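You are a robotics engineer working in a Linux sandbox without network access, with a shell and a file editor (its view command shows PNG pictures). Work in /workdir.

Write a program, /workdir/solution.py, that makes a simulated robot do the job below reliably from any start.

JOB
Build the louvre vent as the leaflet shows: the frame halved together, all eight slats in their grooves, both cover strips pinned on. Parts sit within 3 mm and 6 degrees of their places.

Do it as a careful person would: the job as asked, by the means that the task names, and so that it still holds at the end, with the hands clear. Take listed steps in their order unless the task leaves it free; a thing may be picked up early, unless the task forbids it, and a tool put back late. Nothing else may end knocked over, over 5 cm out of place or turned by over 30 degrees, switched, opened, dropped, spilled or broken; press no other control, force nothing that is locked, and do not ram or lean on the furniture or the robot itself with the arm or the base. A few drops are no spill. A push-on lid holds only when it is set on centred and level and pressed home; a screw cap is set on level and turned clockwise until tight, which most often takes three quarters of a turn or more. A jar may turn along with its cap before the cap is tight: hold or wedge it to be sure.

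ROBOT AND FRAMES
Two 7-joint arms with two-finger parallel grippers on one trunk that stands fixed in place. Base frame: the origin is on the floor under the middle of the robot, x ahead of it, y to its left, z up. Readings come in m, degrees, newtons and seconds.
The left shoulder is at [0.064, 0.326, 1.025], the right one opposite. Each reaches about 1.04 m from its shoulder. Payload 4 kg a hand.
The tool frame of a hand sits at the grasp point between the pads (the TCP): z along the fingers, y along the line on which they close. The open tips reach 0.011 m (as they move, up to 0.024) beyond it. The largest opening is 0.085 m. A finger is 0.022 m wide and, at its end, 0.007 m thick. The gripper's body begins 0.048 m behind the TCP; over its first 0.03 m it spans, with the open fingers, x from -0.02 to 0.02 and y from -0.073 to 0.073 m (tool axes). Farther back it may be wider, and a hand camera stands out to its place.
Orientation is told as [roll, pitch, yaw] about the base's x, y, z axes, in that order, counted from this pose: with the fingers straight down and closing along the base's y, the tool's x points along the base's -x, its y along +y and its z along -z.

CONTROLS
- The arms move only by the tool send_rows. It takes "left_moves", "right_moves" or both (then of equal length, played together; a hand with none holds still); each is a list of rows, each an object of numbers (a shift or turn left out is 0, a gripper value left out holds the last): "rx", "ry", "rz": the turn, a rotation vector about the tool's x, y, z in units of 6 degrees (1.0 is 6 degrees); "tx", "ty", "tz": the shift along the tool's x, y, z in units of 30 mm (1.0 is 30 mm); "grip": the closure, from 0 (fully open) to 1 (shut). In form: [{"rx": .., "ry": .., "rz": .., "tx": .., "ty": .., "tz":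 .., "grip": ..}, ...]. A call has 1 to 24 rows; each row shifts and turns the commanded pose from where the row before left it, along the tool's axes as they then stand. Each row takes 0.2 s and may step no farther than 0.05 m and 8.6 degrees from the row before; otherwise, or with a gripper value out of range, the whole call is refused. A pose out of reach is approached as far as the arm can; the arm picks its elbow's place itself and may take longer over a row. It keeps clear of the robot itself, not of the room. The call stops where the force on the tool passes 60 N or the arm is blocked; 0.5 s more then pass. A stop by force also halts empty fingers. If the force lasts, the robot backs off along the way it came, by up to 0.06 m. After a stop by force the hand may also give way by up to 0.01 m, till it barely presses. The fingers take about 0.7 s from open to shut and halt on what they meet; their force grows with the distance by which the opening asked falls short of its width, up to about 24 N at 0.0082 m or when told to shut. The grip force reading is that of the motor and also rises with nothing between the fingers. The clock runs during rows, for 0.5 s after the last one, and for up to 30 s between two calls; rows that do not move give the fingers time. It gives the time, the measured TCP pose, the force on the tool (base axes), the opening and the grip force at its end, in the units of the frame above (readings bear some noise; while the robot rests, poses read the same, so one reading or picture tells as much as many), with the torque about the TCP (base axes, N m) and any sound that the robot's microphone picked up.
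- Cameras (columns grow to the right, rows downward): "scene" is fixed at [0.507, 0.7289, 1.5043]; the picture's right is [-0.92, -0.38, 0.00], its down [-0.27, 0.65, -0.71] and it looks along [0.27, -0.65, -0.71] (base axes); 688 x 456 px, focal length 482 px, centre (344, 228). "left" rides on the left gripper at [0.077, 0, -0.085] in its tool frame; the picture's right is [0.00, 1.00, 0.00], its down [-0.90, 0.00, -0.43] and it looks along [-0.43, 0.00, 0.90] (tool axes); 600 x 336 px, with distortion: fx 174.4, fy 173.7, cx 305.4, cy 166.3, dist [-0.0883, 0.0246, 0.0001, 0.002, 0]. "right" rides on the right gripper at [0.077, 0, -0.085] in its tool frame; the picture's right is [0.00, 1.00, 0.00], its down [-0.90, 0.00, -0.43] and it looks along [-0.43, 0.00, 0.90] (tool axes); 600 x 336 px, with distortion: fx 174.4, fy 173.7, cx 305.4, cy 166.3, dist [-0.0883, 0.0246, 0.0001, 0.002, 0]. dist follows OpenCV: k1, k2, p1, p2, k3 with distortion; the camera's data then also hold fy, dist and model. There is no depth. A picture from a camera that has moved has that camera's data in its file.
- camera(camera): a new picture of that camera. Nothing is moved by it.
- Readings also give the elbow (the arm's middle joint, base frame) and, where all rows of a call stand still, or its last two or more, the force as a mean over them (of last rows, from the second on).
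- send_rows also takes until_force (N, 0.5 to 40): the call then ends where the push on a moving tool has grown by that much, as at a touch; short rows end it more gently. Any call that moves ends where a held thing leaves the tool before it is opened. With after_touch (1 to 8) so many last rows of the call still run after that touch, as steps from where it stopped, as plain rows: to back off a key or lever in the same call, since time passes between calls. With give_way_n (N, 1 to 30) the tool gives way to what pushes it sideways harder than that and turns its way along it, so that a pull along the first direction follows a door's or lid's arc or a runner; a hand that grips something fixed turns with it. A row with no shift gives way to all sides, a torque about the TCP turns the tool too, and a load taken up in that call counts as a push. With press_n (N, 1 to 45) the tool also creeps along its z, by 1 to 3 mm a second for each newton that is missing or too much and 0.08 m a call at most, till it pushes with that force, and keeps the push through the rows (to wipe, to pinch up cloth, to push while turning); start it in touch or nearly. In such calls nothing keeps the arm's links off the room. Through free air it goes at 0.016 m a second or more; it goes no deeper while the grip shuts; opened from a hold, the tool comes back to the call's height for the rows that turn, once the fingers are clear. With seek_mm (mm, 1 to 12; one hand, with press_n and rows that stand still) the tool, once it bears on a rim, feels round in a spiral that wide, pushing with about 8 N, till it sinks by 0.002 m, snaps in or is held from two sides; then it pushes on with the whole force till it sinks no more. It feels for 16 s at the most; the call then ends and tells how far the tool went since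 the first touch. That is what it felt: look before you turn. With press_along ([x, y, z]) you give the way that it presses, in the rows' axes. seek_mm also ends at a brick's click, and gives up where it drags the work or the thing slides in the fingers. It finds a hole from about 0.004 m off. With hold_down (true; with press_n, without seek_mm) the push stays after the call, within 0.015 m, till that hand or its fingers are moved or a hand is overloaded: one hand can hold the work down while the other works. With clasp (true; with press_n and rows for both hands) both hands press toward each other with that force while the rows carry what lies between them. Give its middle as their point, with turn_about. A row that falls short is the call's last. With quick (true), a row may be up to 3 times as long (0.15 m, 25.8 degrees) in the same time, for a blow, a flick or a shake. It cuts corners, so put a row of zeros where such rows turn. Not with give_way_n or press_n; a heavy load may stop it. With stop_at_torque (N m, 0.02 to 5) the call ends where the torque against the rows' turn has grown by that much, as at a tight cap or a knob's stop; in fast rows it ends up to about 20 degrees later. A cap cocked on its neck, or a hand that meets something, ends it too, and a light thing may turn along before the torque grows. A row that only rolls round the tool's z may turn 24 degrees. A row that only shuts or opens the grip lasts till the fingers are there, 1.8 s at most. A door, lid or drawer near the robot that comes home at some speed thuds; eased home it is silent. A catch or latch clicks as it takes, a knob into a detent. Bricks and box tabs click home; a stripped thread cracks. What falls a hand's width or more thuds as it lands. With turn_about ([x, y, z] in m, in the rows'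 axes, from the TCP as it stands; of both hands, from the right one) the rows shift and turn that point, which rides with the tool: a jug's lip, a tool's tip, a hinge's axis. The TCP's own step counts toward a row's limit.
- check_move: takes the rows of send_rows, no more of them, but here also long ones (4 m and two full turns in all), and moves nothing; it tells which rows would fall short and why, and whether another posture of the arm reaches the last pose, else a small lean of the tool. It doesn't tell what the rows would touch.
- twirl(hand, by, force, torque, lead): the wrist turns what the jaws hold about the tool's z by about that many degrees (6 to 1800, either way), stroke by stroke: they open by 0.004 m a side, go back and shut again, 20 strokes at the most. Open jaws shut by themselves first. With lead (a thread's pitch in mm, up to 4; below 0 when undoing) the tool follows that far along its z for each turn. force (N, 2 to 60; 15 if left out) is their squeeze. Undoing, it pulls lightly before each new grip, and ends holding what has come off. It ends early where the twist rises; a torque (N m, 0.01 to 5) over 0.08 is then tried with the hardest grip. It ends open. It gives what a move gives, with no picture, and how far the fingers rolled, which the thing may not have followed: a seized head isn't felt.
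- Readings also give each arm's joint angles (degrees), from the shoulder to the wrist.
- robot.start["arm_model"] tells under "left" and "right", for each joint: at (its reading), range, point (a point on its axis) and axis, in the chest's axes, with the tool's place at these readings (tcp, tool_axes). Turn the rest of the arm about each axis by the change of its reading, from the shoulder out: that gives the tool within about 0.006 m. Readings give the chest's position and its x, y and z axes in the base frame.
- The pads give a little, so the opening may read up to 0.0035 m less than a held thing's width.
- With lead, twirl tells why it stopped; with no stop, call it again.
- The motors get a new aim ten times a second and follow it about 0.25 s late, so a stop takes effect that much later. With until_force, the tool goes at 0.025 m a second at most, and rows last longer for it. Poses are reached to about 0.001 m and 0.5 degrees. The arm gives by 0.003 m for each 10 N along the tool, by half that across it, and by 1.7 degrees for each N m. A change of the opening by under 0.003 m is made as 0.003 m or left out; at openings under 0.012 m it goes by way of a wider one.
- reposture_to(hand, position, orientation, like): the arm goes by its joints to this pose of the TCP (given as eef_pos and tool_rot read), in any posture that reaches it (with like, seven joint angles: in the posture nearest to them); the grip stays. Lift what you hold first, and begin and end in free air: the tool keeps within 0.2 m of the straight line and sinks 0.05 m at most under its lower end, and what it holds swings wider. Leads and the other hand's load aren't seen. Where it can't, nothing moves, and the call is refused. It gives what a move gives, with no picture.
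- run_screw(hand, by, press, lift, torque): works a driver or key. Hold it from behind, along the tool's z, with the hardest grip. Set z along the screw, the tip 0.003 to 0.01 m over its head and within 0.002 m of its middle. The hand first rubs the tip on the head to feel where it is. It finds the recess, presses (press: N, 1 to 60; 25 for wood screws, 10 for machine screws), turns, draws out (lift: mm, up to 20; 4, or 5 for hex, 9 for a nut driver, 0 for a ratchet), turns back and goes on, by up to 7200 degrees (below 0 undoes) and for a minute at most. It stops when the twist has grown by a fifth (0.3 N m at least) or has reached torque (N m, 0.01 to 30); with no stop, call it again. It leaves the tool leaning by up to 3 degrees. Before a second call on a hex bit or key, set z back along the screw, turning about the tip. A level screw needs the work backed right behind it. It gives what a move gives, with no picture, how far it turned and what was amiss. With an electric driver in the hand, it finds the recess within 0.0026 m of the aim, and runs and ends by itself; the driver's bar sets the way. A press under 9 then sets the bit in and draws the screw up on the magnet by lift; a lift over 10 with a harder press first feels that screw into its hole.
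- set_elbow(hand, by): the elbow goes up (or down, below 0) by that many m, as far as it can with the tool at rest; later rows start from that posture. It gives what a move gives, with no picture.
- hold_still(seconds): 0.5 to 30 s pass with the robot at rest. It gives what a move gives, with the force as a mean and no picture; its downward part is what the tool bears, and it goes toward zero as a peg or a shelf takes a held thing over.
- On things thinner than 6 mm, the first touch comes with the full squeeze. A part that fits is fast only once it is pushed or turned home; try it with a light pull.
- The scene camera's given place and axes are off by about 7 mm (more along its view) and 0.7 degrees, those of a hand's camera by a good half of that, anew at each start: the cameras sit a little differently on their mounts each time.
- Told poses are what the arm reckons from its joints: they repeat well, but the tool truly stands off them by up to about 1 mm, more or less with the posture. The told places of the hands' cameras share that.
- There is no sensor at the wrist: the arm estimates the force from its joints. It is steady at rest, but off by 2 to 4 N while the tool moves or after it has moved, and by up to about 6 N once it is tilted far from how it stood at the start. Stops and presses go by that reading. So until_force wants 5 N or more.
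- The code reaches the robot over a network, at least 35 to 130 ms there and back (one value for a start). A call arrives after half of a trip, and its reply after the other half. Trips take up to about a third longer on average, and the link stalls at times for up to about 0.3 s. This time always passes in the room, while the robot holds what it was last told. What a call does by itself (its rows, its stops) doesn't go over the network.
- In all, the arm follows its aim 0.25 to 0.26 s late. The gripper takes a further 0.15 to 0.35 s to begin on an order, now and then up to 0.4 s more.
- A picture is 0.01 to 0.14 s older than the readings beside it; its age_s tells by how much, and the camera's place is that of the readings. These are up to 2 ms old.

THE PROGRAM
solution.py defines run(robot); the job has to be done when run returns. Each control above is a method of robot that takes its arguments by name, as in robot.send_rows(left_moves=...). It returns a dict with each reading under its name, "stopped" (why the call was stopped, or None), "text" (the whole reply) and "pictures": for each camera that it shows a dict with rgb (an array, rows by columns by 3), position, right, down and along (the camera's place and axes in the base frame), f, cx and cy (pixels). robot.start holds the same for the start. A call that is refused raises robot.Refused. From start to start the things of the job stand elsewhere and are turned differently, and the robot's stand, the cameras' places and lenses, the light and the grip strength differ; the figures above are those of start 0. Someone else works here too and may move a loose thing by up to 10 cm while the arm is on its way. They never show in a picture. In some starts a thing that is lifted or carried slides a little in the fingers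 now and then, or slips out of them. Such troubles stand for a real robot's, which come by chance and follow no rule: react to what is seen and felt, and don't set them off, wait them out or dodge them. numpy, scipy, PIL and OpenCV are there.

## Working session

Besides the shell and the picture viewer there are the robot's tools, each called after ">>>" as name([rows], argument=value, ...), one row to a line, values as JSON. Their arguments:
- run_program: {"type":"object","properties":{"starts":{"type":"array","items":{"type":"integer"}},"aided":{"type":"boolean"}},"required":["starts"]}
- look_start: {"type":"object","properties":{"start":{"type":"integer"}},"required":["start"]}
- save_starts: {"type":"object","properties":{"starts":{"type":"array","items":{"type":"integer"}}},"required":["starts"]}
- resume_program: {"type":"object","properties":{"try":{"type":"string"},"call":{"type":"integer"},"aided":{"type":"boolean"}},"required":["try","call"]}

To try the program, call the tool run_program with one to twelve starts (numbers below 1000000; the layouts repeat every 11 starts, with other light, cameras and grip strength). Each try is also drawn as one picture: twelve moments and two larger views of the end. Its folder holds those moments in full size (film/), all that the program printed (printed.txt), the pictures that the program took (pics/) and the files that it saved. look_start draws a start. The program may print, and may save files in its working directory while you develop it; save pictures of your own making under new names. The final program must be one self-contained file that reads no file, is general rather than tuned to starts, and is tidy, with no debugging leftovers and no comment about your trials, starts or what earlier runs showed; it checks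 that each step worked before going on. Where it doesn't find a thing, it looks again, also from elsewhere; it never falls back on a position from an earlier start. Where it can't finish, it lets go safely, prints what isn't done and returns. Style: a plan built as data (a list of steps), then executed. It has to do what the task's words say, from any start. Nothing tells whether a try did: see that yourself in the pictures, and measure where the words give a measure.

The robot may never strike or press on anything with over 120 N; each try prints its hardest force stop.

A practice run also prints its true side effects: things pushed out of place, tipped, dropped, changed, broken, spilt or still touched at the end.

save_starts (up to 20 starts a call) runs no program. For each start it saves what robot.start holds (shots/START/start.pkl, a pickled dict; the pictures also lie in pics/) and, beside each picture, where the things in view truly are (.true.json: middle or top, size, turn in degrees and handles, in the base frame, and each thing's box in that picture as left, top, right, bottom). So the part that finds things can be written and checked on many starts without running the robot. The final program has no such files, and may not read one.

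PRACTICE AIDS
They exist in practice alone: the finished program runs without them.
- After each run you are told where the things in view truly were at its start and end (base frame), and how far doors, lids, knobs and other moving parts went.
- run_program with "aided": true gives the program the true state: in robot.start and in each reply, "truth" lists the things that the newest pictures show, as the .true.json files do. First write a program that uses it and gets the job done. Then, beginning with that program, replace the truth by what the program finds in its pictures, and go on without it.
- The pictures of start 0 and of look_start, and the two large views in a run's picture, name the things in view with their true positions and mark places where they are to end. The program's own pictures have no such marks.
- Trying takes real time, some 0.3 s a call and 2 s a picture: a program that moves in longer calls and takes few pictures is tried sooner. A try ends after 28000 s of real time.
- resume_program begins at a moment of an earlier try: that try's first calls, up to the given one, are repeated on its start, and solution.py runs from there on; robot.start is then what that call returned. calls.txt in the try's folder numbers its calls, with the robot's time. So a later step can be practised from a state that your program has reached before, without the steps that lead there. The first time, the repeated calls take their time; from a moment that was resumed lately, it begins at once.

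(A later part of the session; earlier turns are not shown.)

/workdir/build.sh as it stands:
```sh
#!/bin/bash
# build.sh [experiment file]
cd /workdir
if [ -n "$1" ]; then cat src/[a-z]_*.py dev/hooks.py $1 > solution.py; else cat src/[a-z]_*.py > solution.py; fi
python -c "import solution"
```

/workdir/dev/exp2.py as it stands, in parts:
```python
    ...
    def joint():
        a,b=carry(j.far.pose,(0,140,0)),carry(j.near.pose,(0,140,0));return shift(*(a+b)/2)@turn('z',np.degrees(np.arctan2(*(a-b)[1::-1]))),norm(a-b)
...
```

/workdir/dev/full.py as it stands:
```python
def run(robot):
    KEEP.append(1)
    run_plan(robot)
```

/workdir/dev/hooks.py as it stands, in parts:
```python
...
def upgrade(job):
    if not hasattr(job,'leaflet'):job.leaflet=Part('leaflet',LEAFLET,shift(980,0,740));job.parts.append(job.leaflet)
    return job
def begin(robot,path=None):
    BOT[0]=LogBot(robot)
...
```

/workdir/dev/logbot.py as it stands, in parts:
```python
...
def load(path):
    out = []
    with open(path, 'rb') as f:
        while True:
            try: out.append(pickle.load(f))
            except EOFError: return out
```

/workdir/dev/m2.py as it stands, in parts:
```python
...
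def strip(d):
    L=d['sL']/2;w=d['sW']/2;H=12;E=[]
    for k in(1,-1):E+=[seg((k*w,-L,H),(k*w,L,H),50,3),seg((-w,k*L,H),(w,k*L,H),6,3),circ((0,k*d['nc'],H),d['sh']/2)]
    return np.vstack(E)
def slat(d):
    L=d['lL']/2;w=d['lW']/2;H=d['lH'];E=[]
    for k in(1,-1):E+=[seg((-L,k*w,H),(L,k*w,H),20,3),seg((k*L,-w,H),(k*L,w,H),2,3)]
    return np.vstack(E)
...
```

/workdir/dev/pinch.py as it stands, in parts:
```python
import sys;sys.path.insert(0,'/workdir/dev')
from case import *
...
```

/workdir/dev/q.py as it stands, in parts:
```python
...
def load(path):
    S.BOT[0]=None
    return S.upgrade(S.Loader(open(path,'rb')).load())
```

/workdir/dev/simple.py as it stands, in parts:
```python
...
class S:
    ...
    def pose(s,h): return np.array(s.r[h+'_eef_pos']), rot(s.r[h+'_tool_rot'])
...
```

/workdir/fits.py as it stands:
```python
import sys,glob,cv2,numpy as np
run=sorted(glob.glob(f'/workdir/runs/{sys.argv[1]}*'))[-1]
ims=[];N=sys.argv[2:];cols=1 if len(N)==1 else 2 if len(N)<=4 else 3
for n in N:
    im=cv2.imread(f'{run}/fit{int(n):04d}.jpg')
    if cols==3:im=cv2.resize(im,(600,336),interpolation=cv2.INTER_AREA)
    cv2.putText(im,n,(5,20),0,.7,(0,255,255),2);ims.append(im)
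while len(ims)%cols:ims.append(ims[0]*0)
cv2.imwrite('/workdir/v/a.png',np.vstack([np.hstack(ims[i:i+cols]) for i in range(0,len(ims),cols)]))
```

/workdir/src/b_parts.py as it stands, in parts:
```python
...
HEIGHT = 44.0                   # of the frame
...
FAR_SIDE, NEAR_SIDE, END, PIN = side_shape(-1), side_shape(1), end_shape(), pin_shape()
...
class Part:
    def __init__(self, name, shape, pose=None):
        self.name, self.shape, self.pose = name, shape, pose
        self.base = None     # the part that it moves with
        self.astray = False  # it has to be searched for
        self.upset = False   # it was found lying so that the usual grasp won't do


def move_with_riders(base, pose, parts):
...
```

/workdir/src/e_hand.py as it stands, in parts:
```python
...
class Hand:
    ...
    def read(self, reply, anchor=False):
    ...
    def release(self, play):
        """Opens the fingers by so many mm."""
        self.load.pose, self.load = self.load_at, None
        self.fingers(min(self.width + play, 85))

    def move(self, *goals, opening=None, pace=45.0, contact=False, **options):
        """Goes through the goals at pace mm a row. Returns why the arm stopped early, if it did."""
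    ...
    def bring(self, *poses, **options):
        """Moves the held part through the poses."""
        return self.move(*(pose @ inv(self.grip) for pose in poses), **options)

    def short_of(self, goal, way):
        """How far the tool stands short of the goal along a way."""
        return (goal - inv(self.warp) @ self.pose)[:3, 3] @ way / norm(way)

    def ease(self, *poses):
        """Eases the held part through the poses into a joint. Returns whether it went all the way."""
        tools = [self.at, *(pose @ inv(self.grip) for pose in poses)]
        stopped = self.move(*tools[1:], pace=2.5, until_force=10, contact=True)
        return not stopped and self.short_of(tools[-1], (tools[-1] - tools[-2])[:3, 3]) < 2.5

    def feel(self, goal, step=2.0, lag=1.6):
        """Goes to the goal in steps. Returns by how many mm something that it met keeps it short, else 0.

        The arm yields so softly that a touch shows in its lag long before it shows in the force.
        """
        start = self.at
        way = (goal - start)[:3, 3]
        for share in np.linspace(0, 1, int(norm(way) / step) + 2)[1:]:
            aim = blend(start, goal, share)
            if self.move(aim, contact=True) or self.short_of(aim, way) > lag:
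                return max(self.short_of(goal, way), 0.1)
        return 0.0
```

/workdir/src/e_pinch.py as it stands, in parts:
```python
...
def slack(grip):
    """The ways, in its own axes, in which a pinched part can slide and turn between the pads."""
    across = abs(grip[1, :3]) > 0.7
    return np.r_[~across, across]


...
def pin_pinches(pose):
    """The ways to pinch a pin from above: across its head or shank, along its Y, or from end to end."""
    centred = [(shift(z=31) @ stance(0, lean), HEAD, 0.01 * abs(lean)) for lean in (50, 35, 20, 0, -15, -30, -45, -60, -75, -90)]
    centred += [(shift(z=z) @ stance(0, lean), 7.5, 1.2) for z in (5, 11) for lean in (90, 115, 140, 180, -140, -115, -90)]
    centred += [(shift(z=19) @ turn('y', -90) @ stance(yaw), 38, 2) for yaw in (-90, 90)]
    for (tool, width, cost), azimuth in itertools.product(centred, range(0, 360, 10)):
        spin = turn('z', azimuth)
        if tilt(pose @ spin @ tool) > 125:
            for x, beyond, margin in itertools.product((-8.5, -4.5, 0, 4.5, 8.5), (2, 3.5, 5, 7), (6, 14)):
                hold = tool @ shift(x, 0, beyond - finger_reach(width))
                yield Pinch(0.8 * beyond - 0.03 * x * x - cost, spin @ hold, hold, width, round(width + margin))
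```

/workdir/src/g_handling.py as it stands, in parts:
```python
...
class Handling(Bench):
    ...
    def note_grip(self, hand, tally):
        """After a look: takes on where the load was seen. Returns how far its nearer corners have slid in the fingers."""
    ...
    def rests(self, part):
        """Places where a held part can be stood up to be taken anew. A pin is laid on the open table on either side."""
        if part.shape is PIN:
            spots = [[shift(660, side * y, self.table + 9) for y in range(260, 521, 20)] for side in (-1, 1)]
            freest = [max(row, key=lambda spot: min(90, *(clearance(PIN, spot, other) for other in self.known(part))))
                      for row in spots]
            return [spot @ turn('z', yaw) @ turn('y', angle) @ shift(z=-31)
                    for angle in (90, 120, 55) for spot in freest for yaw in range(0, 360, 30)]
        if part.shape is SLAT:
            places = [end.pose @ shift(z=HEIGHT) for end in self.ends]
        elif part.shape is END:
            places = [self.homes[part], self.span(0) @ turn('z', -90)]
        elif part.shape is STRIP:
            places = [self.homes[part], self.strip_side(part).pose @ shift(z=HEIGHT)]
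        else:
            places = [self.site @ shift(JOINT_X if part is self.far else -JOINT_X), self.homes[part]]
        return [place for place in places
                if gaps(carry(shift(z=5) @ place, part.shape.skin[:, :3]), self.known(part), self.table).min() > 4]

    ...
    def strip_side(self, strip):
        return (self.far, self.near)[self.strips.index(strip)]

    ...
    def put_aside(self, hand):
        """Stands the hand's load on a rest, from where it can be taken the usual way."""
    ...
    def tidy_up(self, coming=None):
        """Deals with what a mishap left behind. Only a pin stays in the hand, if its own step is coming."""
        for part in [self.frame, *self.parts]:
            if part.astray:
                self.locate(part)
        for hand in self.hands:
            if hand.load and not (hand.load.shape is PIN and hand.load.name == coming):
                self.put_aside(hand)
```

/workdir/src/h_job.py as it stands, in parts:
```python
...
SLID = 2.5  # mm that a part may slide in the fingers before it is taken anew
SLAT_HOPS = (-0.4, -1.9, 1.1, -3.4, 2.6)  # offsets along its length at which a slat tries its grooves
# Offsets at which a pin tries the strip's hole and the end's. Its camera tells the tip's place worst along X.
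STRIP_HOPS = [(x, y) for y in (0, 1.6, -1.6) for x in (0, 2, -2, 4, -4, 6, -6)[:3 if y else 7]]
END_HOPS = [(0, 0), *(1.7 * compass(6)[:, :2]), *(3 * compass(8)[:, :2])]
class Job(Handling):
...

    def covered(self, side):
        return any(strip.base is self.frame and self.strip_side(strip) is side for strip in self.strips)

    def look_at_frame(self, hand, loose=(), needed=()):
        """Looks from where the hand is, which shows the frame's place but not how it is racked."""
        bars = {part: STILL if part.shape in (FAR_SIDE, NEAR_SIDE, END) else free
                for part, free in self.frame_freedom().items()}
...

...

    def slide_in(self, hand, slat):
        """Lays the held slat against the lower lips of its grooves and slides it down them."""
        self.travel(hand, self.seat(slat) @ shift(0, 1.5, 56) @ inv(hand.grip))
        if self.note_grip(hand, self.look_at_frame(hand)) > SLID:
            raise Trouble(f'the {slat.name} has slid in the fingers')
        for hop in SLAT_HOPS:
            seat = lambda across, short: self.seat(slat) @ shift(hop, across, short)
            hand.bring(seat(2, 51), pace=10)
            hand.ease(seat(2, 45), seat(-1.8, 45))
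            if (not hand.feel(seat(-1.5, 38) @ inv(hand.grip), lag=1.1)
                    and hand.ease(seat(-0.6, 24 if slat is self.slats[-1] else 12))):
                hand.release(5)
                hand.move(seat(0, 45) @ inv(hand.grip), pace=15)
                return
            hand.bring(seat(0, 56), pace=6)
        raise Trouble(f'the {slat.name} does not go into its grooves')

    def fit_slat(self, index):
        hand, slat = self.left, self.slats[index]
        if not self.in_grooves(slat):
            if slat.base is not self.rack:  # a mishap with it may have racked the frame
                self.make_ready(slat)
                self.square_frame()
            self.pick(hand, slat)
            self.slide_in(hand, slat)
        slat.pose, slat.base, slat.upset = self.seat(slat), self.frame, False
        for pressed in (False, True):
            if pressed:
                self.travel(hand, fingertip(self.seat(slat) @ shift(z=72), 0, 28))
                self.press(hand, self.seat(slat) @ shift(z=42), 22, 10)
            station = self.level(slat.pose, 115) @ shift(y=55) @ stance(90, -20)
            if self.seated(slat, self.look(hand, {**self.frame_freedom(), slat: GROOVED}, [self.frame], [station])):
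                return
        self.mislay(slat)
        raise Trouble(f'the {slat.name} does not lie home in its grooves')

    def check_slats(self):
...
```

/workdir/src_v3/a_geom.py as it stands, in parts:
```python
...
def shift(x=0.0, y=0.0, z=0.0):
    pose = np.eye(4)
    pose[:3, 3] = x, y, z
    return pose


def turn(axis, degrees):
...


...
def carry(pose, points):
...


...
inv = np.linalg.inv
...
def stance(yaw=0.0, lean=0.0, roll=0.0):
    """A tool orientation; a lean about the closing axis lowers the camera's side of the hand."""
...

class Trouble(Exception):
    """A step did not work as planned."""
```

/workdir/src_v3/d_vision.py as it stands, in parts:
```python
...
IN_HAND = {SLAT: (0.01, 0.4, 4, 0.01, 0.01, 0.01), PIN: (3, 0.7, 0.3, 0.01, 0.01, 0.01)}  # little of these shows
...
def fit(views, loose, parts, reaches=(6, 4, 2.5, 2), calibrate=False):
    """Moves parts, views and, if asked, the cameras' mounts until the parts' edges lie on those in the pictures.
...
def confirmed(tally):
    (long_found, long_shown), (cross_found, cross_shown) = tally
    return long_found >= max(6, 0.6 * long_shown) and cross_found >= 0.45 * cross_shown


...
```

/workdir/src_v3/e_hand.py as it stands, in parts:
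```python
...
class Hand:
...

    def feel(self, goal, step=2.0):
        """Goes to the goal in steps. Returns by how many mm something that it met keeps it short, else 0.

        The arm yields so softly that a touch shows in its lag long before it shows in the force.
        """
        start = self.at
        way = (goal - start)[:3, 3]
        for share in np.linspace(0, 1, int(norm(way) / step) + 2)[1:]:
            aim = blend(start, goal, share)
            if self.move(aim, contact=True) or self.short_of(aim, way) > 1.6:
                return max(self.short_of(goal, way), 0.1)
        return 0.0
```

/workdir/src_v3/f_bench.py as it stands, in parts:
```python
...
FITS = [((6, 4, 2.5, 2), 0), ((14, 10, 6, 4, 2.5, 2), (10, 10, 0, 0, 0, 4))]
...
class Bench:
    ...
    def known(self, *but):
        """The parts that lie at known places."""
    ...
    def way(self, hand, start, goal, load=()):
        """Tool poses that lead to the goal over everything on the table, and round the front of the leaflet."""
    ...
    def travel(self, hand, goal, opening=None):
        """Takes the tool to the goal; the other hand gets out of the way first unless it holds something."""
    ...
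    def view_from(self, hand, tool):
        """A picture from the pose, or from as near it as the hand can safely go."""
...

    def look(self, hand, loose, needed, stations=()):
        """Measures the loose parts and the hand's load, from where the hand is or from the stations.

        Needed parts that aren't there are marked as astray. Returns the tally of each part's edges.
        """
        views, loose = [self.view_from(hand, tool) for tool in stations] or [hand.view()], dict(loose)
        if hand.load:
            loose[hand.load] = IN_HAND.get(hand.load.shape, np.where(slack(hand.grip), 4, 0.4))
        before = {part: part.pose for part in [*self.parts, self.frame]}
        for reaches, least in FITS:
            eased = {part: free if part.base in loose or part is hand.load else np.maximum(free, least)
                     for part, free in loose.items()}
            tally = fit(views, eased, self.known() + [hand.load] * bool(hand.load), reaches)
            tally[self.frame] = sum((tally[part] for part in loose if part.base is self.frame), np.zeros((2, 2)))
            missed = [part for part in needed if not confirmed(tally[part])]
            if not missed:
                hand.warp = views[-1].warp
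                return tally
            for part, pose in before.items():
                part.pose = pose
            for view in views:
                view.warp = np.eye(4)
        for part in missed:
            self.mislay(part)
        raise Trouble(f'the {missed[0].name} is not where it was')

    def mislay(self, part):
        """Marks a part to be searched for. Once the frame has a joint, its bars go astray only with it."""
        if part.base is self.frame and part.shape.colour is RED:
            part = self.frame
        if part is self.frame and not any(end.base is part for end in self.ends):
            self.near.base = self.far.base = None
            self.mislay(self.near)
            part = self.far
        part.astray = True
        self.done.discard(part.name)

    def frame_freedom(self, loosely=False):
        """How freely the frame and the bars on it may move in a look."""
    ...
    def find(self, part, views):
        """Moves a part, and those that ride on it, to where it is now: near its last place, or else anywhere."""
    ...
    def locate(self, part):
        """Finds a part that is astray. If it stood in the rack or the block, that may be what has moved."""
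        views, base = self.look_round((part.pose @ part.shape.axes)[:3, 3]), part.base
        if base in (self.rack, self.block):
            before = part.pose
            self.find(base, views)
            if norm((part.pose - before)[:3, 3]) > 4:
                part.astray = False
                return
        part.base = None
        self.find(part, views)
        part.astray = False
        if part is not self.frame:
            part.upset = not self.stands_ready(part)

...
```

```bash
cd /workdir; cat > /tmp/e4.py <<'E'
import sys,re;sys.path.insert(0,'/workdir/dev');from sub import sub
sub('e_hand','''    def feel(self, goal, step=2.0, lag=1.6):''','''    def feel(self, goal, step=2.0):''')
sub('e_hand','''self.short_of(aim, way) > lag:''','''self.short_of(aim, way) > 1.6:''')
sub('e_hand','''    def ease(self, *poses):
        """Eases the held part through the poses into a joint. Returns whether it went all the way."""''','''    def ease(self, *poses, lag=2.5):
        """Eases the held part through the poses into a joint. Returns whether it went all the way, but for lag mm."""''')
sub('e_hand','''[:3, 3]) < 2.5

    def feel''','''[:3, 3]) < lag

    def feel''')
s=open('/workdir/src/h_job.py').read()
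i,j=s.index('    def slide_in'),s.index('    def fit_slat')
s=s[:i]+'''    def slide_in(self, hand, slat):
        """Lays the held slat against the lower lips of its grooves and slides it down them."""
        seat = lambda across, short: self.seat(slat) @ shift(SLAT_HOPS[slat.misses % len(SLAT_HOPS)], across, short)
        self.travel(hand, seat(2, 56) @ inv(hand.grip))
        if self.note_grip(hand, self.look_at_frame(hand)) > SLID:
            raise Trouble(f'the {slat.name} has slid in the fingers')
        hand.bring(seat(2, 51), pace=10)
        strokes = [seat(2, 45), seat(-1.8, 45), seat(-1.5, 38)], [seat(-0.6, 24 if slat is self.slats[-1] else 12)]
        if not all(hand.ease(*stroke, lag=1.3) for stroke in strokes):
            hand.bring(seat(0, 56), pace=6)
            slat.misses += 1
            raise Trouble(f'the {slat.name} does not go into its grooves')
        hand.release(5)
        hand.move(seat(0, 45) @ inv(hand.grip), pace=15)

'''+s[j:]
open('/workdir/src/h_job.py','w').write(s)
sub('h_','SLAT_HOPS = (-0.4, -1.9, 1.1, -3.4, 2.6)  # offsets along its length at which a slat tries its grooves','SLAT_HOPS = (-0.4, -1.0, 0.4, -2.0, 1.4)  # offsets along its length at which a slat tries its grooves in turn')
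sub('h_','''        self.mislay(slat)
        raise Trouble(f'the {slat.name} does not lie''','''        self.mislay(slat)
        slat.misses += 1
        raise Trouble(f'the {slat.name} does not lie''')
sub('b_','''won't do
''','''won't do
        self.misses = 0      # how often it has missed its joint
''')
sub('d_vision','cross_found >= 0.45 * cross_shown','cross_found + 1 >= 0.45 * cross_shown')
sub('h_','''    def covered(self, side):
        return any(strip.base is self.frame and self.strip_side(strip) is side for strip in self.strips)
''','''    def covered(self, bar):
        """Whether a slat or a strip lies along the top of a bar."""
        middles = carry(inv(bar.pose), [part.pose[:3, 3] for part in self.known(bar)])
        return (abs(middles - (0, 0, HEIGHT)) < (15, 15, 3)).all(1).any()
''')
sub('f_','''            missed = [part for part in needed if not confirmed(tally[part])]
''','''            missed = [part for part in needed if not confirmed(tally[part]) and (tally[part][0, 1] > 11 or not hand.load)]
''')
sub('f_','''        Needed parts that aren't there are marked as astray. Returns the tally of each part's edges.
''','''        Needed parts that aren't there are marked as astray, unless the load keeps the camera from seeing much of them.
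        Returns the tally of each part's edges.
''')
sub('h_','''STRIP_HOPS = [(x, y) for y in (0, 1.6, -1.6) for x in (0, 2, -2, 4, -4, 6, -6)[:3 if y else 7]]''','''STRIP_HOPS = sorted(itertools.product((0, 2.2, -2.2, 4.4, -4.4, 6.6, -6.6), (0, 2, -2)), key=lambda hop: np.hypot(hop[0] / 2, hop[1]))''')
sub('g_','''            spots = [[shift(660, side * y, self.table + 9) for y in range(260, 521, 20)] for side in (-1, 1)]''','''            spots = [[shift(660, side * y, self.table) for y in range(260, 481, 20)] for side in (-1, 1)]''')
sub('g_','''            return [spot @ turn('z', yaw) @ turn('y', angle) @ shift(z=-31)
                    for angle in (90, 120, 55) for spot in freest for yaw in range(0, 360, 30)]''','''            return [spot @ shift(z=z) @ turn('z', yaw) @ turn('y', angle) @ shift(z=-31)
                    for angle, z in ((90, 12), (120, 14), (60, 22), (140, 16), (30, 32))
                    for spot in freest for yaw in range(0, 360, 30)]''')
sub('e_pinch','''    centred += [(shift(z=19) @ turn('y', -90) @ stance(yaw), 38, 2) for yaw in (-90, 90)]''','''    centred += [(shift(z=19) @ turn('y', skew - 90) @ stance(yaw), 38, 2) for yaw in (-90, 90) for skew in (0, 12)]''')
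sub('dev/hooks.py','''    return job
def begin''','''    for p in job.parts:p.__dict__.setdefault('misses',0)
    return job
def begin''')
E
python /tmp/e4.py; ./build.sh dev/full.py; python dev/pinch.py runs/034_start34/case0455_80000.pkl runs/034_start36/case0413_80000.pkl runs/034_start38/case0604_80000.pkl 2>&1 | grep -v share
```

```text
[0] runs/034_start34/case0455_80000.pkl pin 1 7800 [-26.49 231.75  11.64] [-0.15 -0.96  0.22]
[0]    16 2082 best room -0.8 0 1
[0]    7.5 1040 best room -4.5 0 0
[0]    38 1120 best room -0.9 0 4
[0]   -> left -1.4 38 44 tilt 161 room -1.1 15s
[0] runs/034_start36/case0413_80000.pkl pin 1 10000 [18.62 78.15 37.94] [-0.21 -0.7   0.69]
[0]    16 5494 best room -0.4 0 13
[0]    7.5 320 best room -3.8 0 0
[0]    38 808 best room -3.9 0 0
[0]   -> right -0.6 16.0 22 tilt 133 room -0.2 33s
[0] runs/034_start38/case0604_80000.pkl pin 1 10560 [-55.95 -11.15  37.57] [-0.01 -0.79 -0.61]
[0]    16 160 best room -6.0 0 0
[0]    7.5 5600 best room 2.8 76 216
[0]    38 976 best room -1.6 0 0
[0]   -> left 3.8 7.5 14 tilt 128 room 1.8 8s
```

```bash
cd /workdir; W=165 ./lg 034_start33 543 833 fits | grep -v "CAN_FOL\|slat [1-8] \|end [12] \|FEEL\|====" | head -90
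```

```text
[552] fit left 5 warp [ 0. -0. -0. -0. -0.  0.] ()
[552] SEARCH 5 80000 share 0.28 [654.11  40.88 761.77] tilt 0 6s 
[562] fit left 5 warp [-0.  0.  0.  0. -0. -0.] ()
[562] SEARCH 5 30000 share 0.23 [654.17  41.08 761.77] tilt 0 4s 
[572] fit left 5 warp [ 1.04  0.27  0.27 -0.07  0.29 -0.05] ()
[572] SEARCH 5 80000 share 0.41 [574.    54.48 790.55] tilt 2 8s TRUE [-1.3  2.3 -0.6] BIG at [0.575, 0.052, 0.79] yaw 83.0 tilt 0
[572] STANDS_READY True
[572] CHOOSE_ROUTE None
[594] ---- begin cover strip 2
[597] fit right 1 warp [ 0.03  0.05  0.07 -0.02  0.01 -0.  ] ((6, 4, 2.5, 2),)
[597]        cover strip 2  [ 1.74 -2.8  -0.   -0.    0.    0.35] [[89, 94], [11, 11]]  TRUE [-0.6  0.5  0.2]
[602] fit right 1 warp [-0.04  0.05 -0.42  0.05  0.05  0.  ] ((6, 4, 2.5, 2),)
[602]        far side  [-2.16 -1.72 -0.    0.   -0.    0.23] [[0, 0], [0, 0]] missed TRUE [-1.1  1.5  0.3]
[602]        near side  [-2.15 -2.37 -0.    0.   -0.    0.23] [[0, 0], [0, 0]] missed TRUE [-1.2 -0.4  0.2]
[602]        cover strip 1  [-1.86 -1.68  0.    0.   -0.    0.24] [[78, 81], [0, 0]]  TRUE [0.1 0.6 0.2]
[602]        cover strip 2 HELD [ 0.36  0.   -1.91  0.11  0.07 -0.13] [[40, 44], [0, 0]]  TRUE [-0.9  0.4  2.9] BIG at [0.575, 0.052, 0.802] yaw 83.0 tilt 0
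[602] fit right 1 warp [-0.    0.02 -0.51  0.07  0.07  0.  ] ((14, 10, 6, 4, 2.5, 2),)
[602]        far side  [-2.47 -1.93 -0.    0.   -0.    0.22] [[0, 0], [0, 0]] missed TRUE [-0.8  1.7  0.3]
[602]        near side  [-2.46 -2.55 -0.    0.   -0.    0.22] [[0, 0], [0, 0]] missed TRUE [-0.9 -0.2  0.2]
[602]        cover strip 1  [-2.08 -1.89  0.    0.   -0.    0.25] [[78, 81], [0, 0]]  TRUE [0.3 0.8 0.2]
[602]        cover strip 2 HELD [ 0.35  0.   -1.77  0.08  0.07 -0.13] [[40, 44], [0, 0]]  TRUE [-0.8  0.4  2.8] BIG at [0.575, 0.052, 0.802] yaw 83.0 tilt 0
[602] PRINT cover strip 2: the frame is not where it was
[612] fit right 5 warp [ 0.  0.  0.  0. -0.  0.] ()
[612] SEARCH 5 80000 share 0.34 [652.32  50.77 761.77] tilt 0 6s 
[622] fit right 5 warp [-0.02  0.16 -0.35 -0.06  0.04  0.04] ()
[622] SEARCH 5 80000 share 0.65 [549.23 122.47 749.56] tilt 79 6s TRUE [-1.2  2.1 -1.3] BIG at [0.55, 0.123, 0.747] yaw -36.0 tilt 80
[622] STANDS_READY False
[623] CHOOSE_ROUTE [array([ 768., -446.,  740.])]
[633] ---- begin cover strip 2
[635] fit right 1 warp [ 0.01 -0.02  0.05 -0.03  0.   -0.  ] ((6, 4, 2.5, 2),)
[635]        cover strip 2  [ 0.42  0.98 -0.   -0.    0.    0.21] [[96, 96], [11, 11]]  TRUE [-0.4 -0.2  0.2]
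[640] fit right 1 warp [ 0.02  0.01 -0.18 -0.01  0.02  0.  ] ((6, 4, 2.5, 2),)
[640]        far side  [ 1.06 -0.49  0.    0.    0.   -0.29] [[0, 0], [0, 0]] missed TRUE [-1.   1.2  0.3]
[640]        near side  [ 1.07  0.33  0.   -0.    0.   -0.29] [[0, 0], [0, 0]] missed TRUE [-1.1  0.1  0.2]
[640]        cover strip 1  [ 1.72 -0.49  0.   -0.   -0.   -0.08] [[79, 79], [0, 0]]  TRUE [-1.1  0.2  0.2]
[640]        cover strip 2 HELD [ 0.15  0.   -2.86  0.41  0.03  0.02] [[42, 44], [0, 3]] missed TRUE [-0.9  0.3  3.1] BIG at [0.572, 0.05, 0.802] yaw 84.0 tilt 0
[640] NOTE_GRIP 1.7
[645] fit right 1 warp [-0.02  0.01 -0.14  0.06  0.08  0.  ] ((6, 4, 2.5, 2),)
[645]        far side  [-1.   -0.47  0.    0.   -0.    0.03] [[0, 0], [0, 0]] missed TRUE [-0.   1.6  0.3]
[645]        near side  [-1.   -0.56 -0.    0.   -0.    0.03] [[0, 0], [0, 0]] missed TRUE [-0.1  0.6  0.2]
[645]        cover strip 1  [-1.13 -0.67  0.    0.   -0.    0.02] [[78, 78], [5, 5]]  TRUE [0.1 0.9 0.2]
[645]        cover strip 2  [-0.05 -0.   -0.    0.   -0.    0.05] [[92, 94], [11, 11]]  TRUE [-0.4  0.9  0.2]
[645] ---- begin pin 3
[646] CHOOSE_ROUTE [array([559., -89., 777.])]
[646] CHOOSE_PINCH ('left', 3.2, 16.0, 22, array([ 12.19, -14.53,  34.34,  34.75,  74.52, -41.41]), array([18.97,  0.  , 34.34,  0.  , 80.  ,  0.  ]))
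[661] CHOOSE_ROUTE [array([559., -89., 777.])]
[663] fit left 1 warp [ 0.16  0.55 -0.14 -0.1   0.01 -0.08] ((6, 4, 2.5, 2),)
[663]        far side  [-0.04  0.74 -0.    0.    0.    0.01] [[0, 0], [0, 0]] missed TRUE [0.  0.9 0.3]
[663]        near side  [-0.04  0.71 -0.    0.    0.    0.01] [[0, 0], [0, 0]] missed TRUE [-0.1 -0.1  0.2]
[663]        cover strip 1  [-0.92  2.59 -0.    0.    0.   -0.23] [[9, 9], [5, 5]]  TRUE [ 1.  -1.7  0.2]
[663]        cover strip 2  [-0.02  1.78 -0.    0.    0.    0.02] [[3, 4], [5, 5]] missed TRUE [-0.4 -0.9  0.2]
[663]        pin 3 HELD [ 0.13  0.02 -0.   -0.   -0.    0.  ] [[0, 0], [4, 4]] missed TRUE [-2.7  0.7 -2.3] BIG at [0.557, -0.093, 0.835] yaw -83.0 tilt 2
[663] fit left 1 warp [ 0.    0.07  0.04 -0.    0.01 -0.01] ((14, 10, 6, 4, 2.5, 2),)
[663]        far side  [-1.42  3.95 -0.   -0.    0.    0.39] [[0, 0], [0, 0]] missed TRUE [ 1.4 -2.3  0.3] BIG at [0.732, 0.034, 0.762] yaw -96.0 tilt 0
[663]        near side  [-1.43  2.84 -0.    0.    0.    0.39] [[0, 0], [0, 0]] missed TRUE [ 1.3 -2.2  0.2] BIG at [0.572, 0.05, 0.762] yaw -96.0 tilt 0
[663]        cover strip 1  [-2.18  3.98 -0.    0.    0.    0.1 ] [[9, 9], [5, 5]]  TRUE [ 2.2 -3.1  0.2] BIG at [0.732, 0.033, 0.79] yaw 84.0 tilt 0
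[663]        cover strip 2  [-1.19  2.86  0.    0.    0.    0.49] [[2, 4], [4, 4]] missed TRUE [ 0.8 -2.   0.2]
[663]        pin 3 HELD [ 0.14  0.01 -0.   -0.    0.    0.  ] [[0, 0], [4, 4]] missed TRUE [-3.3  0.5 -1.8] BIG at [0.557, -0.093, 0.835] yaw -83.0 tilt 2
[663] PRINT pin 3: the cover strip 2 is not where it was
[673] fit left 5 warp [ 0.08  0.18  0.58 -0.14  0.18 -0.04] ()
[673] SEARCH 5 80000 share 0.44 [573.51  52.23 790.87] tilt 2 7s TRUE [ 0.4  1.3 -0.9]
[673] STANDS_READY True
[673] CHOOSE_ROUTE None
[710] ---- begin cover strip 2
[713] fit right 1 warp [ 0.01  0.02  0.14 -0.01  0.    0.  ] ((6, 4, 2.5, 2),)
[713]        cover strip 2  [ 0.69 -1.32 -0.   -0.   -0.   -0.23] [[89, 94], [11, 11]]  TRUE [-0.2  0.2  0.2]
[718] fit right 1 warp [-0.02  0.01 -0.03 -0.06 -0.03 -0.  ] ((6, 4, 2.5, 2),)
[718]        far side  [-1.23 -0.34 -0.   -0.    0.    0.28] [[0, 0], [0, 0]] missed TRUE [-5.   0.5  0.3] BIG at [0.732, 0.034, 0.762] yaw -96.0 tilt 0
[718]        near side  [-1.23 -1.12 -0.   -0.    0.    0.28] [[0, 0], [0, 0]] missed TRUE [-5.2  0.2  0.2] BIG at [0.572, 0.05, 0.762] yaw -96.0 tilt 0
[718]        cover strip 1  [ 1.09 -0.36  0.   -0.    0.   -0.09] [[76, 79], [0, 1]] missed TRUE [-1.  -0.6  0.2]
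[718]        cover strip 2 HELD [ 0.13  0.01 -3.08  0.79  0.02 -0.11] [[42, 44], [0, 0]]  TRUE [-0.1 -0.2  3.9] BIG at [0.578, 0.05, 0.803] yaw 84.0 tilt 0
[718] fit right 1 warp [-0.    0.   -0.06 -0.05 -0.02 -0.  ] ((14, 10, 6, 4, 2.5, 2),)
[718]        far side  [-1.36 -0.42 -0.   -0.    0.    0.27] [[0, 0], [0, 0]] missed TRUE [-4.8  0.6  0.3] BIG at [0.732, 0.034, 0.762] yaw -96.0 tilt 0
[718]        near side  [-1.36 -1.19 -0.   -0.    0.    0.27] [[0, 0], [0, 0]] missed TRUE [-5.   0.3  0.2] BIG at [0.572, 0.05, 0.762] yaw -96.0 tilt 0
[718]        cover strip 1  [ 1.   -0.44  0.   -0.    0.   -0.09] [[76, 79], [0, 1]] missed TRUE [-0.9 -0.5  0.2]
[718]        cover strip 2 HELD [ 0.12  0.01 -3.02  0.8   0.02 -0.11] [[42, 44], [0, 0]]  TRUE [-0.1 -0.2  3.9] BIG at [0.578, 0.05, 0.803] yaw 84.0 tilt 0
[718] PRINT cover strip 2: the frame is not where it was
[728] fit right 5 warp [ 0.  0. -0. -0. -0.  0.] ()
[728] SEARCH 5 80000 share 0.28 [651.81  43.34 761.77] tilt 0 6s 
[738] fit right 5 warp [ 0.  0.  0. -0. -0.  0.] ()
[738] SEARCH 5 30000 share 0.25 [655.31  79.82 761.77] tilt 0 4s 
[748] fit right 5 warp [ 0.27 -0.29 -0.42  0.09  0.17 -0.08] ()
[748] SEARCH 5 80000 share 0.72 [633.48 -50.74 788.86] tilt 81 7s TRUE [113.4  36.  -79.5] BIG at [0.556, 0.062, 0.747] yaw -6.0 tilt 80
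[758] fit right 5 warp [ 0.2  -0.08 -0.22  0.08  0.05  0.01] ()
[758] SEARCH 5 30000 share 0.46 [592.83 -62.5  789.2 ] tilt 79 6s TRUE [-124.9   20.7  -51.1] BIG at [0.556, 0.062, 0.747] yaw -6.0 tilt 80
[758] STANDS_READY False
[759] CHOOSE_ROUTE [array([ 768., -446.,  740.])]
[769] ---- begin cover strip 2
[771] fit right 1 warp [ 0.01 -0.02  0.1  -0.01  0.   -0.  ] ((6, 4, 2.5, 2),)
[771]        cover strip 2  [ 0.33  1.15 -0.   -0.    0.    0.14] [[96, 96], [11, 11]]  TRUE [-0.3 -0.4  0.2]
```

```bash
cd /workdir; W=130 ./lg 034_start33 602 602 all | head -9;  W=130 ./lg 034_start33 640 640 all | head -9; ./lg 034_start33 572 594 all | grep -v "  move"| head; python fits.py 034_start33 602 663
```

```text
[602] fit right 1 warp [-0.04  0.05 -0.42  0.05  0.05  0.  ] ((6, 4, 2.5, 2),)
[602]        frame  [-2.15 -2.05  0.    0.   -0.    0.23] [[0, 0], [0, 0]]  
[602]        far side  [-2.16 -1.72 -0.    0.   -0.    0.23] [[0, 0], [0, 0]] missed TRUE [-1.1  1.5  0.3]
[602]        near side  [-2.15 -2.37 -0.    0.   -0.    0.23] [[0, 0], [0, 0]] missed TRUE [-1.2 -0.4  0.2]
[602]        end 1  [-2.75 -2.02  0.    0.   -0.    0.23] [[46, 46], [4, 9]] missed TRUE [-3.2  0.6  0.2] BIG at [0.666, 0.181, 0.
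[602]        end 2  [-1.62 -2.02 -0.    0.   -0.    0.23] [[0, 0], [0, 0]] missed TRUE [0.9 1.7 0.2]
[602]        cover strip 1  [-1.86 -1.68  0.    0.   -0.    0.24] [[78, 81], [0, 0]]  TRUE [0.1 0.6 0.2]
[602]        cover strip 2 HELD [ 0.36  0.   -1.91  0.11  0.07 -0.13] [[40, 44], [0, 0]]  TRUE [-0.9  0.4  2.9] BIG at [0.575, 0.0
[602] fit right 1 warp [-0.    0.02 -0.51  0.07  0.07  0.  ] ((14, 10, 6, 4, 2.5, 2),)
[640] fit right 1 warp [ 0.02  0.01 -0.18 -0.01  0.02  0.  ] ((6, 4, 2.5, 2),)
[640]        frame  [ 1.07 -0.08  0.   -0.    0.   -0.29] [[0, 0], [0, 0]]  
[640]        far side  [ 1.06 -0.49  0.    0.    0.   -0.29] [[0, 0], [0, 0]] missed TRUE [-1.   1.2  0.3]
[640]        near side  [ 1.07  0.33  0.   -0.    0.   -0.29] [[0, 0], [0, 0]] missed TRUE [-1.1  0.1  0.2]
[640]        end 1  [ 1.77 -0.08  0.    0.    0.   -0.29] [[46, 50], [5, 5]]  TRUE [-1.8  0.   0.2]
[640]        end 2  [ 0.36 -0.08  0.    0.    0.   -0.29] [[0, 0], [0, 0]] missed TRUE [-0.5  0.6  0.2]
[640]        cover strip 1  [ 1.72 -0.49  0.   -0.   -0.   -0.08] [[79, 79], [0, 0]]  TRUE [-1.1  0.2  0.2]
[640]        cover strip 2 HELD [ 0.15  0.   -2.86  0.41  0.03  0.02] [[42, 44], [0, 3]] missed TRUE [-0.9  0.3  3.1] BIG at [0.57
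[640] NOTE_GRIP 1.7
[572] fit left 5 warp [ 1.04  0.27  0.27 -0.07  0.29 -0.05] ()
[572] SEARCH 5 80000 share 0.41 [574.    54.48 790.55] tilt 2 8s TRUE [-1.3  2.3 -0.6] BIG at [0.575, 0.052, 0.79] yaw 83.0 tilt 0
[572] STANDS_READY True
[572] CHOOSE_ROUTE None
[591] FEEL 72.5 21s
[594] ---- begin cover strip 2
```

View /workdir/v/a.png

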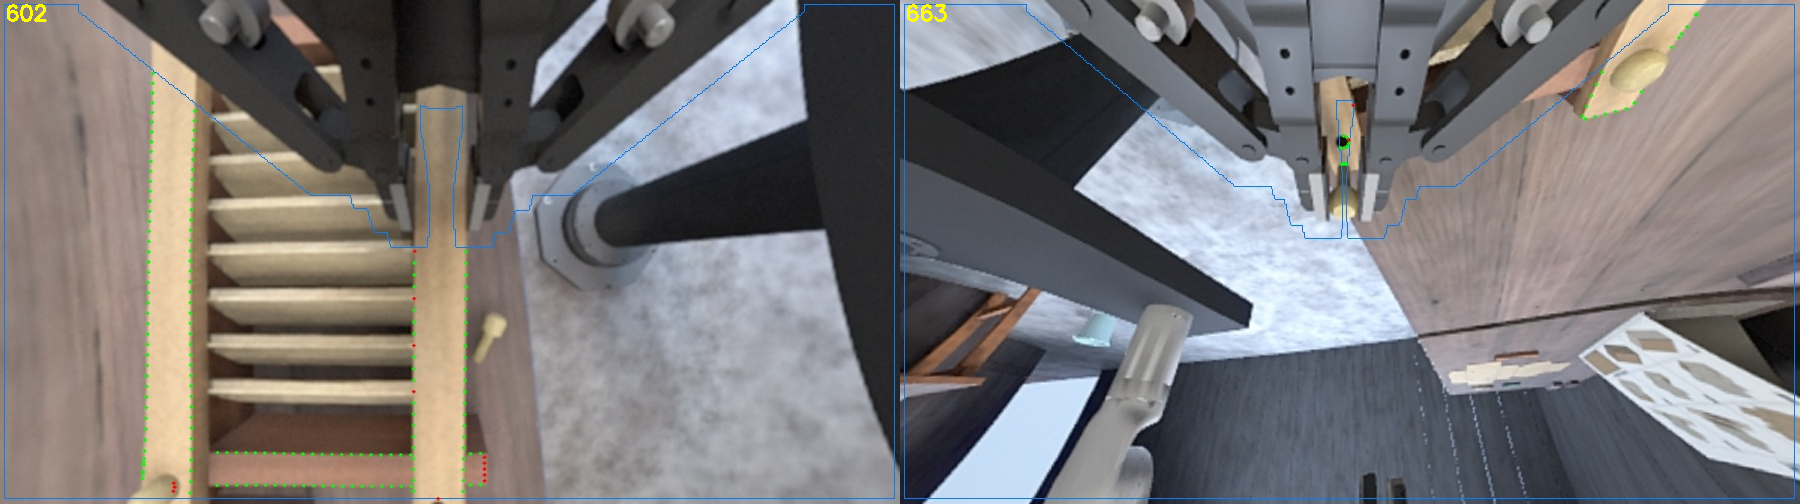

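```bash
cd /workdir; cat > /tmp/e5.py <<'E'
import sys,re;sys.path.insert(0,'/workdir/dev');from sub import sub
s=open('/workdir/src/f_bench.py').read()
i,j=s.index('    def look(self'),s.index('    def mislay')
s=s[:i]+'''    def look(self, hand, loose, needed, stations=()):
        """Measures the loose parts and the hand's load, from where the hand is or from the stations.

        Needed parts that aren't there are marked as astray. Returns the tally of each part's edges.
        """
        views, loose = [self.view_from(hand, tool) for tool in stations] or [hand.view()], dict(loose)
        if hand.load:
            loose[hand.load] = IN_HAND.get(hand.load.shape, np.where(slack(hand.grip), 4, 0.4))
        tally, missed = self.measure(views, loose, needed, hand.load)
        for part in missed:
            self.mislay(part)
        if missed:
            raise Trouble(f'the {missed[0].name} is not where it was')
        hand.warp = views[-1].warp
        return tally

    def measure(self, views, loose, needed, load=None):
        """Fits the loose parts to the views. Returns the tally and the needed parts that were missed; then nothing has changed.

        A held part may keep the camera from seeing enough of a needed one to tell; that is no miss.
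        """
        before = {part: part.pose for part in [*self.parts, self.frame]}
        for reaches, least in FITS:
            eased = {part: free if part.base in loose or part is load else np.maximum(free, least)
                     for part, free in loose.items()}
            tally = fit(views, eased, self.known() + [load] * bool(load), reaches)
            tally[self.frame] = sum((tally[part] for part in loose if part.base is self.frame), np.zeros((2, 2)))
            missed = [part for part in needed if not confirmed(tally[part]) and (tally[part][0, 1] > 11 or not load)]
            if not missed:
                break
            for part, pose in before.items():
                part.pose = pose
            for view in views:
                view.warp = np.eye(4)
        return tally, missed

'''+s[j:]
open('/workdir/src/f_bench.py','w').write(s)
sub('f_','''        part.astray = True
        self.done.discard(part.name)
''','''        part.astray = True
        self.done.discard('squaring the frame' if part is self.frame else part.name)
''')
sub('f_','''        part.base = None
        self.find(part, views)
''','''        part.base = None
        if part is not self.frame or self.measure(views, self.frame_freedom(), [part])[1]:
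            self.find(part, views)
''')
sub('g_','''turn('y', angle) @ shift(z=-31)
                    for angle, z in ((90, 12), (120, 14), (60, 22), (140, 16), (30, 32))
                    for spot in freest for yaw in range(0, 360, 30)]''','''turn('y', way * angle) @ shift(z=-31)
                    for angle, z in ((90, 12), (120, 14), (60, 22), (140, 16), (30, 32))
                    for way in (1, -1) for spot in freest for yaw in range(0, 360, 45)]''')
sub('g_','''        for part in [self.frame, *self.parts]:
            if part.astray:
                self.locate(part)
        for hand in self.hands:
            if hand.load and not (hand.load.shape is PIN and hand.load.name == coming):
                self.put_aside(hand)
''','''        while True:
            stray = next((part for part in [self.frame, *self.parts] if part.astray), None)
            laden = [hand for hand in self.hands if hand.load and not (hand.load.shape is PIN and hand.load.name == coming)]
            if stray:
                self.locate(stray)
            elif laden:
                self.put_aside(laden[0])
            else:
                return
''')
E
python /tmp/e5.py; sed -i 's/^SEED=0/SEED=1/; s/^RATE=.*/RATE={PIN:.4,SLAT:.15,END:.4,STRIP:.4,FAR_SIDE:.5,NEAR_SIDE:.5}/' dev/x.py; ./build.sh dev/x.py
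```

```text
(no output)
```

```bash
cd /workdir && cat dev/x.py && cat dev/stress.py && wc -l src/*.py && ls runs | tail -8
```

```text
SEED=1
RATE={PIN:.4,SLAT:.15,END:.4,STRIP:.4,FAR_SIDE:.5,NEAR_SIDE:.5}
MOVE={SLAT:.05,END:.2,STRIP:.2,PIN:.1,FAR_SIDE:.2,NEAR_SIDE:.2}
def run(robot):
    global TRIES
    TRIES=5;KEEP.append(1)
    rng=np.random.default_rng(int(1e4*abs(sum(robot.start['left_eef_pos'])+sum(robot.start['right_eef_pos'])))+SEED)
    job=begin(robot)
    for p in job.parts:
        if rng.random()<RATE.get(p.shape,0):DROPS[p.name]=[rng.uniform(.15,.7)]
    moves={p.name:p for p in job.parts if rng.random()<MOVE.get(p.shape,0)}
    print('DROPS',{k:round(v[0],2) for k,v in DROPS.items()},'MOVES',list(moves))
    def wrap(name,f):
        def g(job,*a):
            p=moves.pop(name,None)
            if p is not None and not p.upset:
                p=p.base if p.base in(job.rack,job.block) else p
                for _ in range(50):
                    ang=rng.uniform(0,6.28);d=rng.uniform(25,100);pose=shift(d*np.cos(ang),d*np.sin(ang))@p.pose@turn('z',rng.uniform(-15,15))
                    if pose[0,3]>560 and pose[0,3]<830 and all(clearance(p.shape,pose,o)>0 for o in job.known(p) if o.base is not p):
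                        print('MOVED belief',p.name,(pose-p.pose)[:2,3]);move_with_riders(p,pose,job.parts);break
            try:f(job,*a)
            except Trouble as t:
                if name.startswith('pin'):
                    fails[name]=fails.get(name,0)+1
                    if fails[name]>=4:
                        print('GIVING UP',name,t);pin=job.pins[a[0]]
                        if job.holder(pin):job.set_down(job.holder(pin))
                        pin.astray=False;pin.pose=shift(400,0,0);return
                raise
        return g
    fails={}
    go(job,[(n,wrap(n,f),*a) for n,f,*a in PLAN])
def run(robot):
    global TRIES
    TRIES=5;KEEP.append(1)
    rng=np.random.default_rng(int(1e4*abs(sum(robot.start['left_eef_pos'])+sum(robot.start['right_eef_pos'])))+SEED)
    job=begin(robot)
    for p in job.parts:
        if rng.random()<RATE.get(p.shape,0):DROPS[p.name]=[rng.uniform(.15,.7)]
    moves={p.name:p for p in job.parts if rng.random()<MOVE.get(p.shape,0)}
    print('DROPS',{k:round(v[0],2) for k,v in DROPS.items()},'MOVES',list(moves))
    def wrap(name,f):
        def g(job,*a):
            p=moves.pop(name,None)
            if p is not None and not p.upset:
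                p=p.base if p.base in(job.rack,job.block) else p
                for _ in range(50):
                    ang=rng.uniform(0,6.28);d=rng.uniform(25,100);pose=shift(d*np.cos(ang),d*np.sin(ang))@p.pose@turn('z',rng.uniform(-15,15))
                    if pose[0,3]>560 and pose[0,3]<830 and all(clearance(p.shape,pose,o)>0 for o in job.known(p) if o.base is not p):
                        print('MOVED belief',p.name,(pose-p.pose)[:2,3]);move_with_riders(p,pose,job.parts);break
            try:f(job,*a)
            except Trouble as t:
                if name.startswith('pin'):
                    fails[name]=fails.get(name,0)+1
                    if fails[name]>=4:
                        print('GIVING UP',name,t);pin=job.pins[a[0]]
                        if job.holder(pin):job.set_down(job.holder(pin))
                        pin.astray=False;pin.pose=shift(400,0,0);return
                raise
        return g
    fails={}
    go(job,[(n,wrap(n,f),*a) for n,f,*a in PLAN])
   71 src/a_geom.py
  189 src/b_parts.py
  274 src/d_vision.py
  153 src/d_wsearch.py
  166 src/e_hand.py
   65 src/e_pinch.py
  310 src/f_bench.py
  238 src/g_handling.py
  326 src/h_job.py
 1792 total
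033_start26
033_start28
033_start31
034_start33
034_start34
034_start36
034_start38
rep
```

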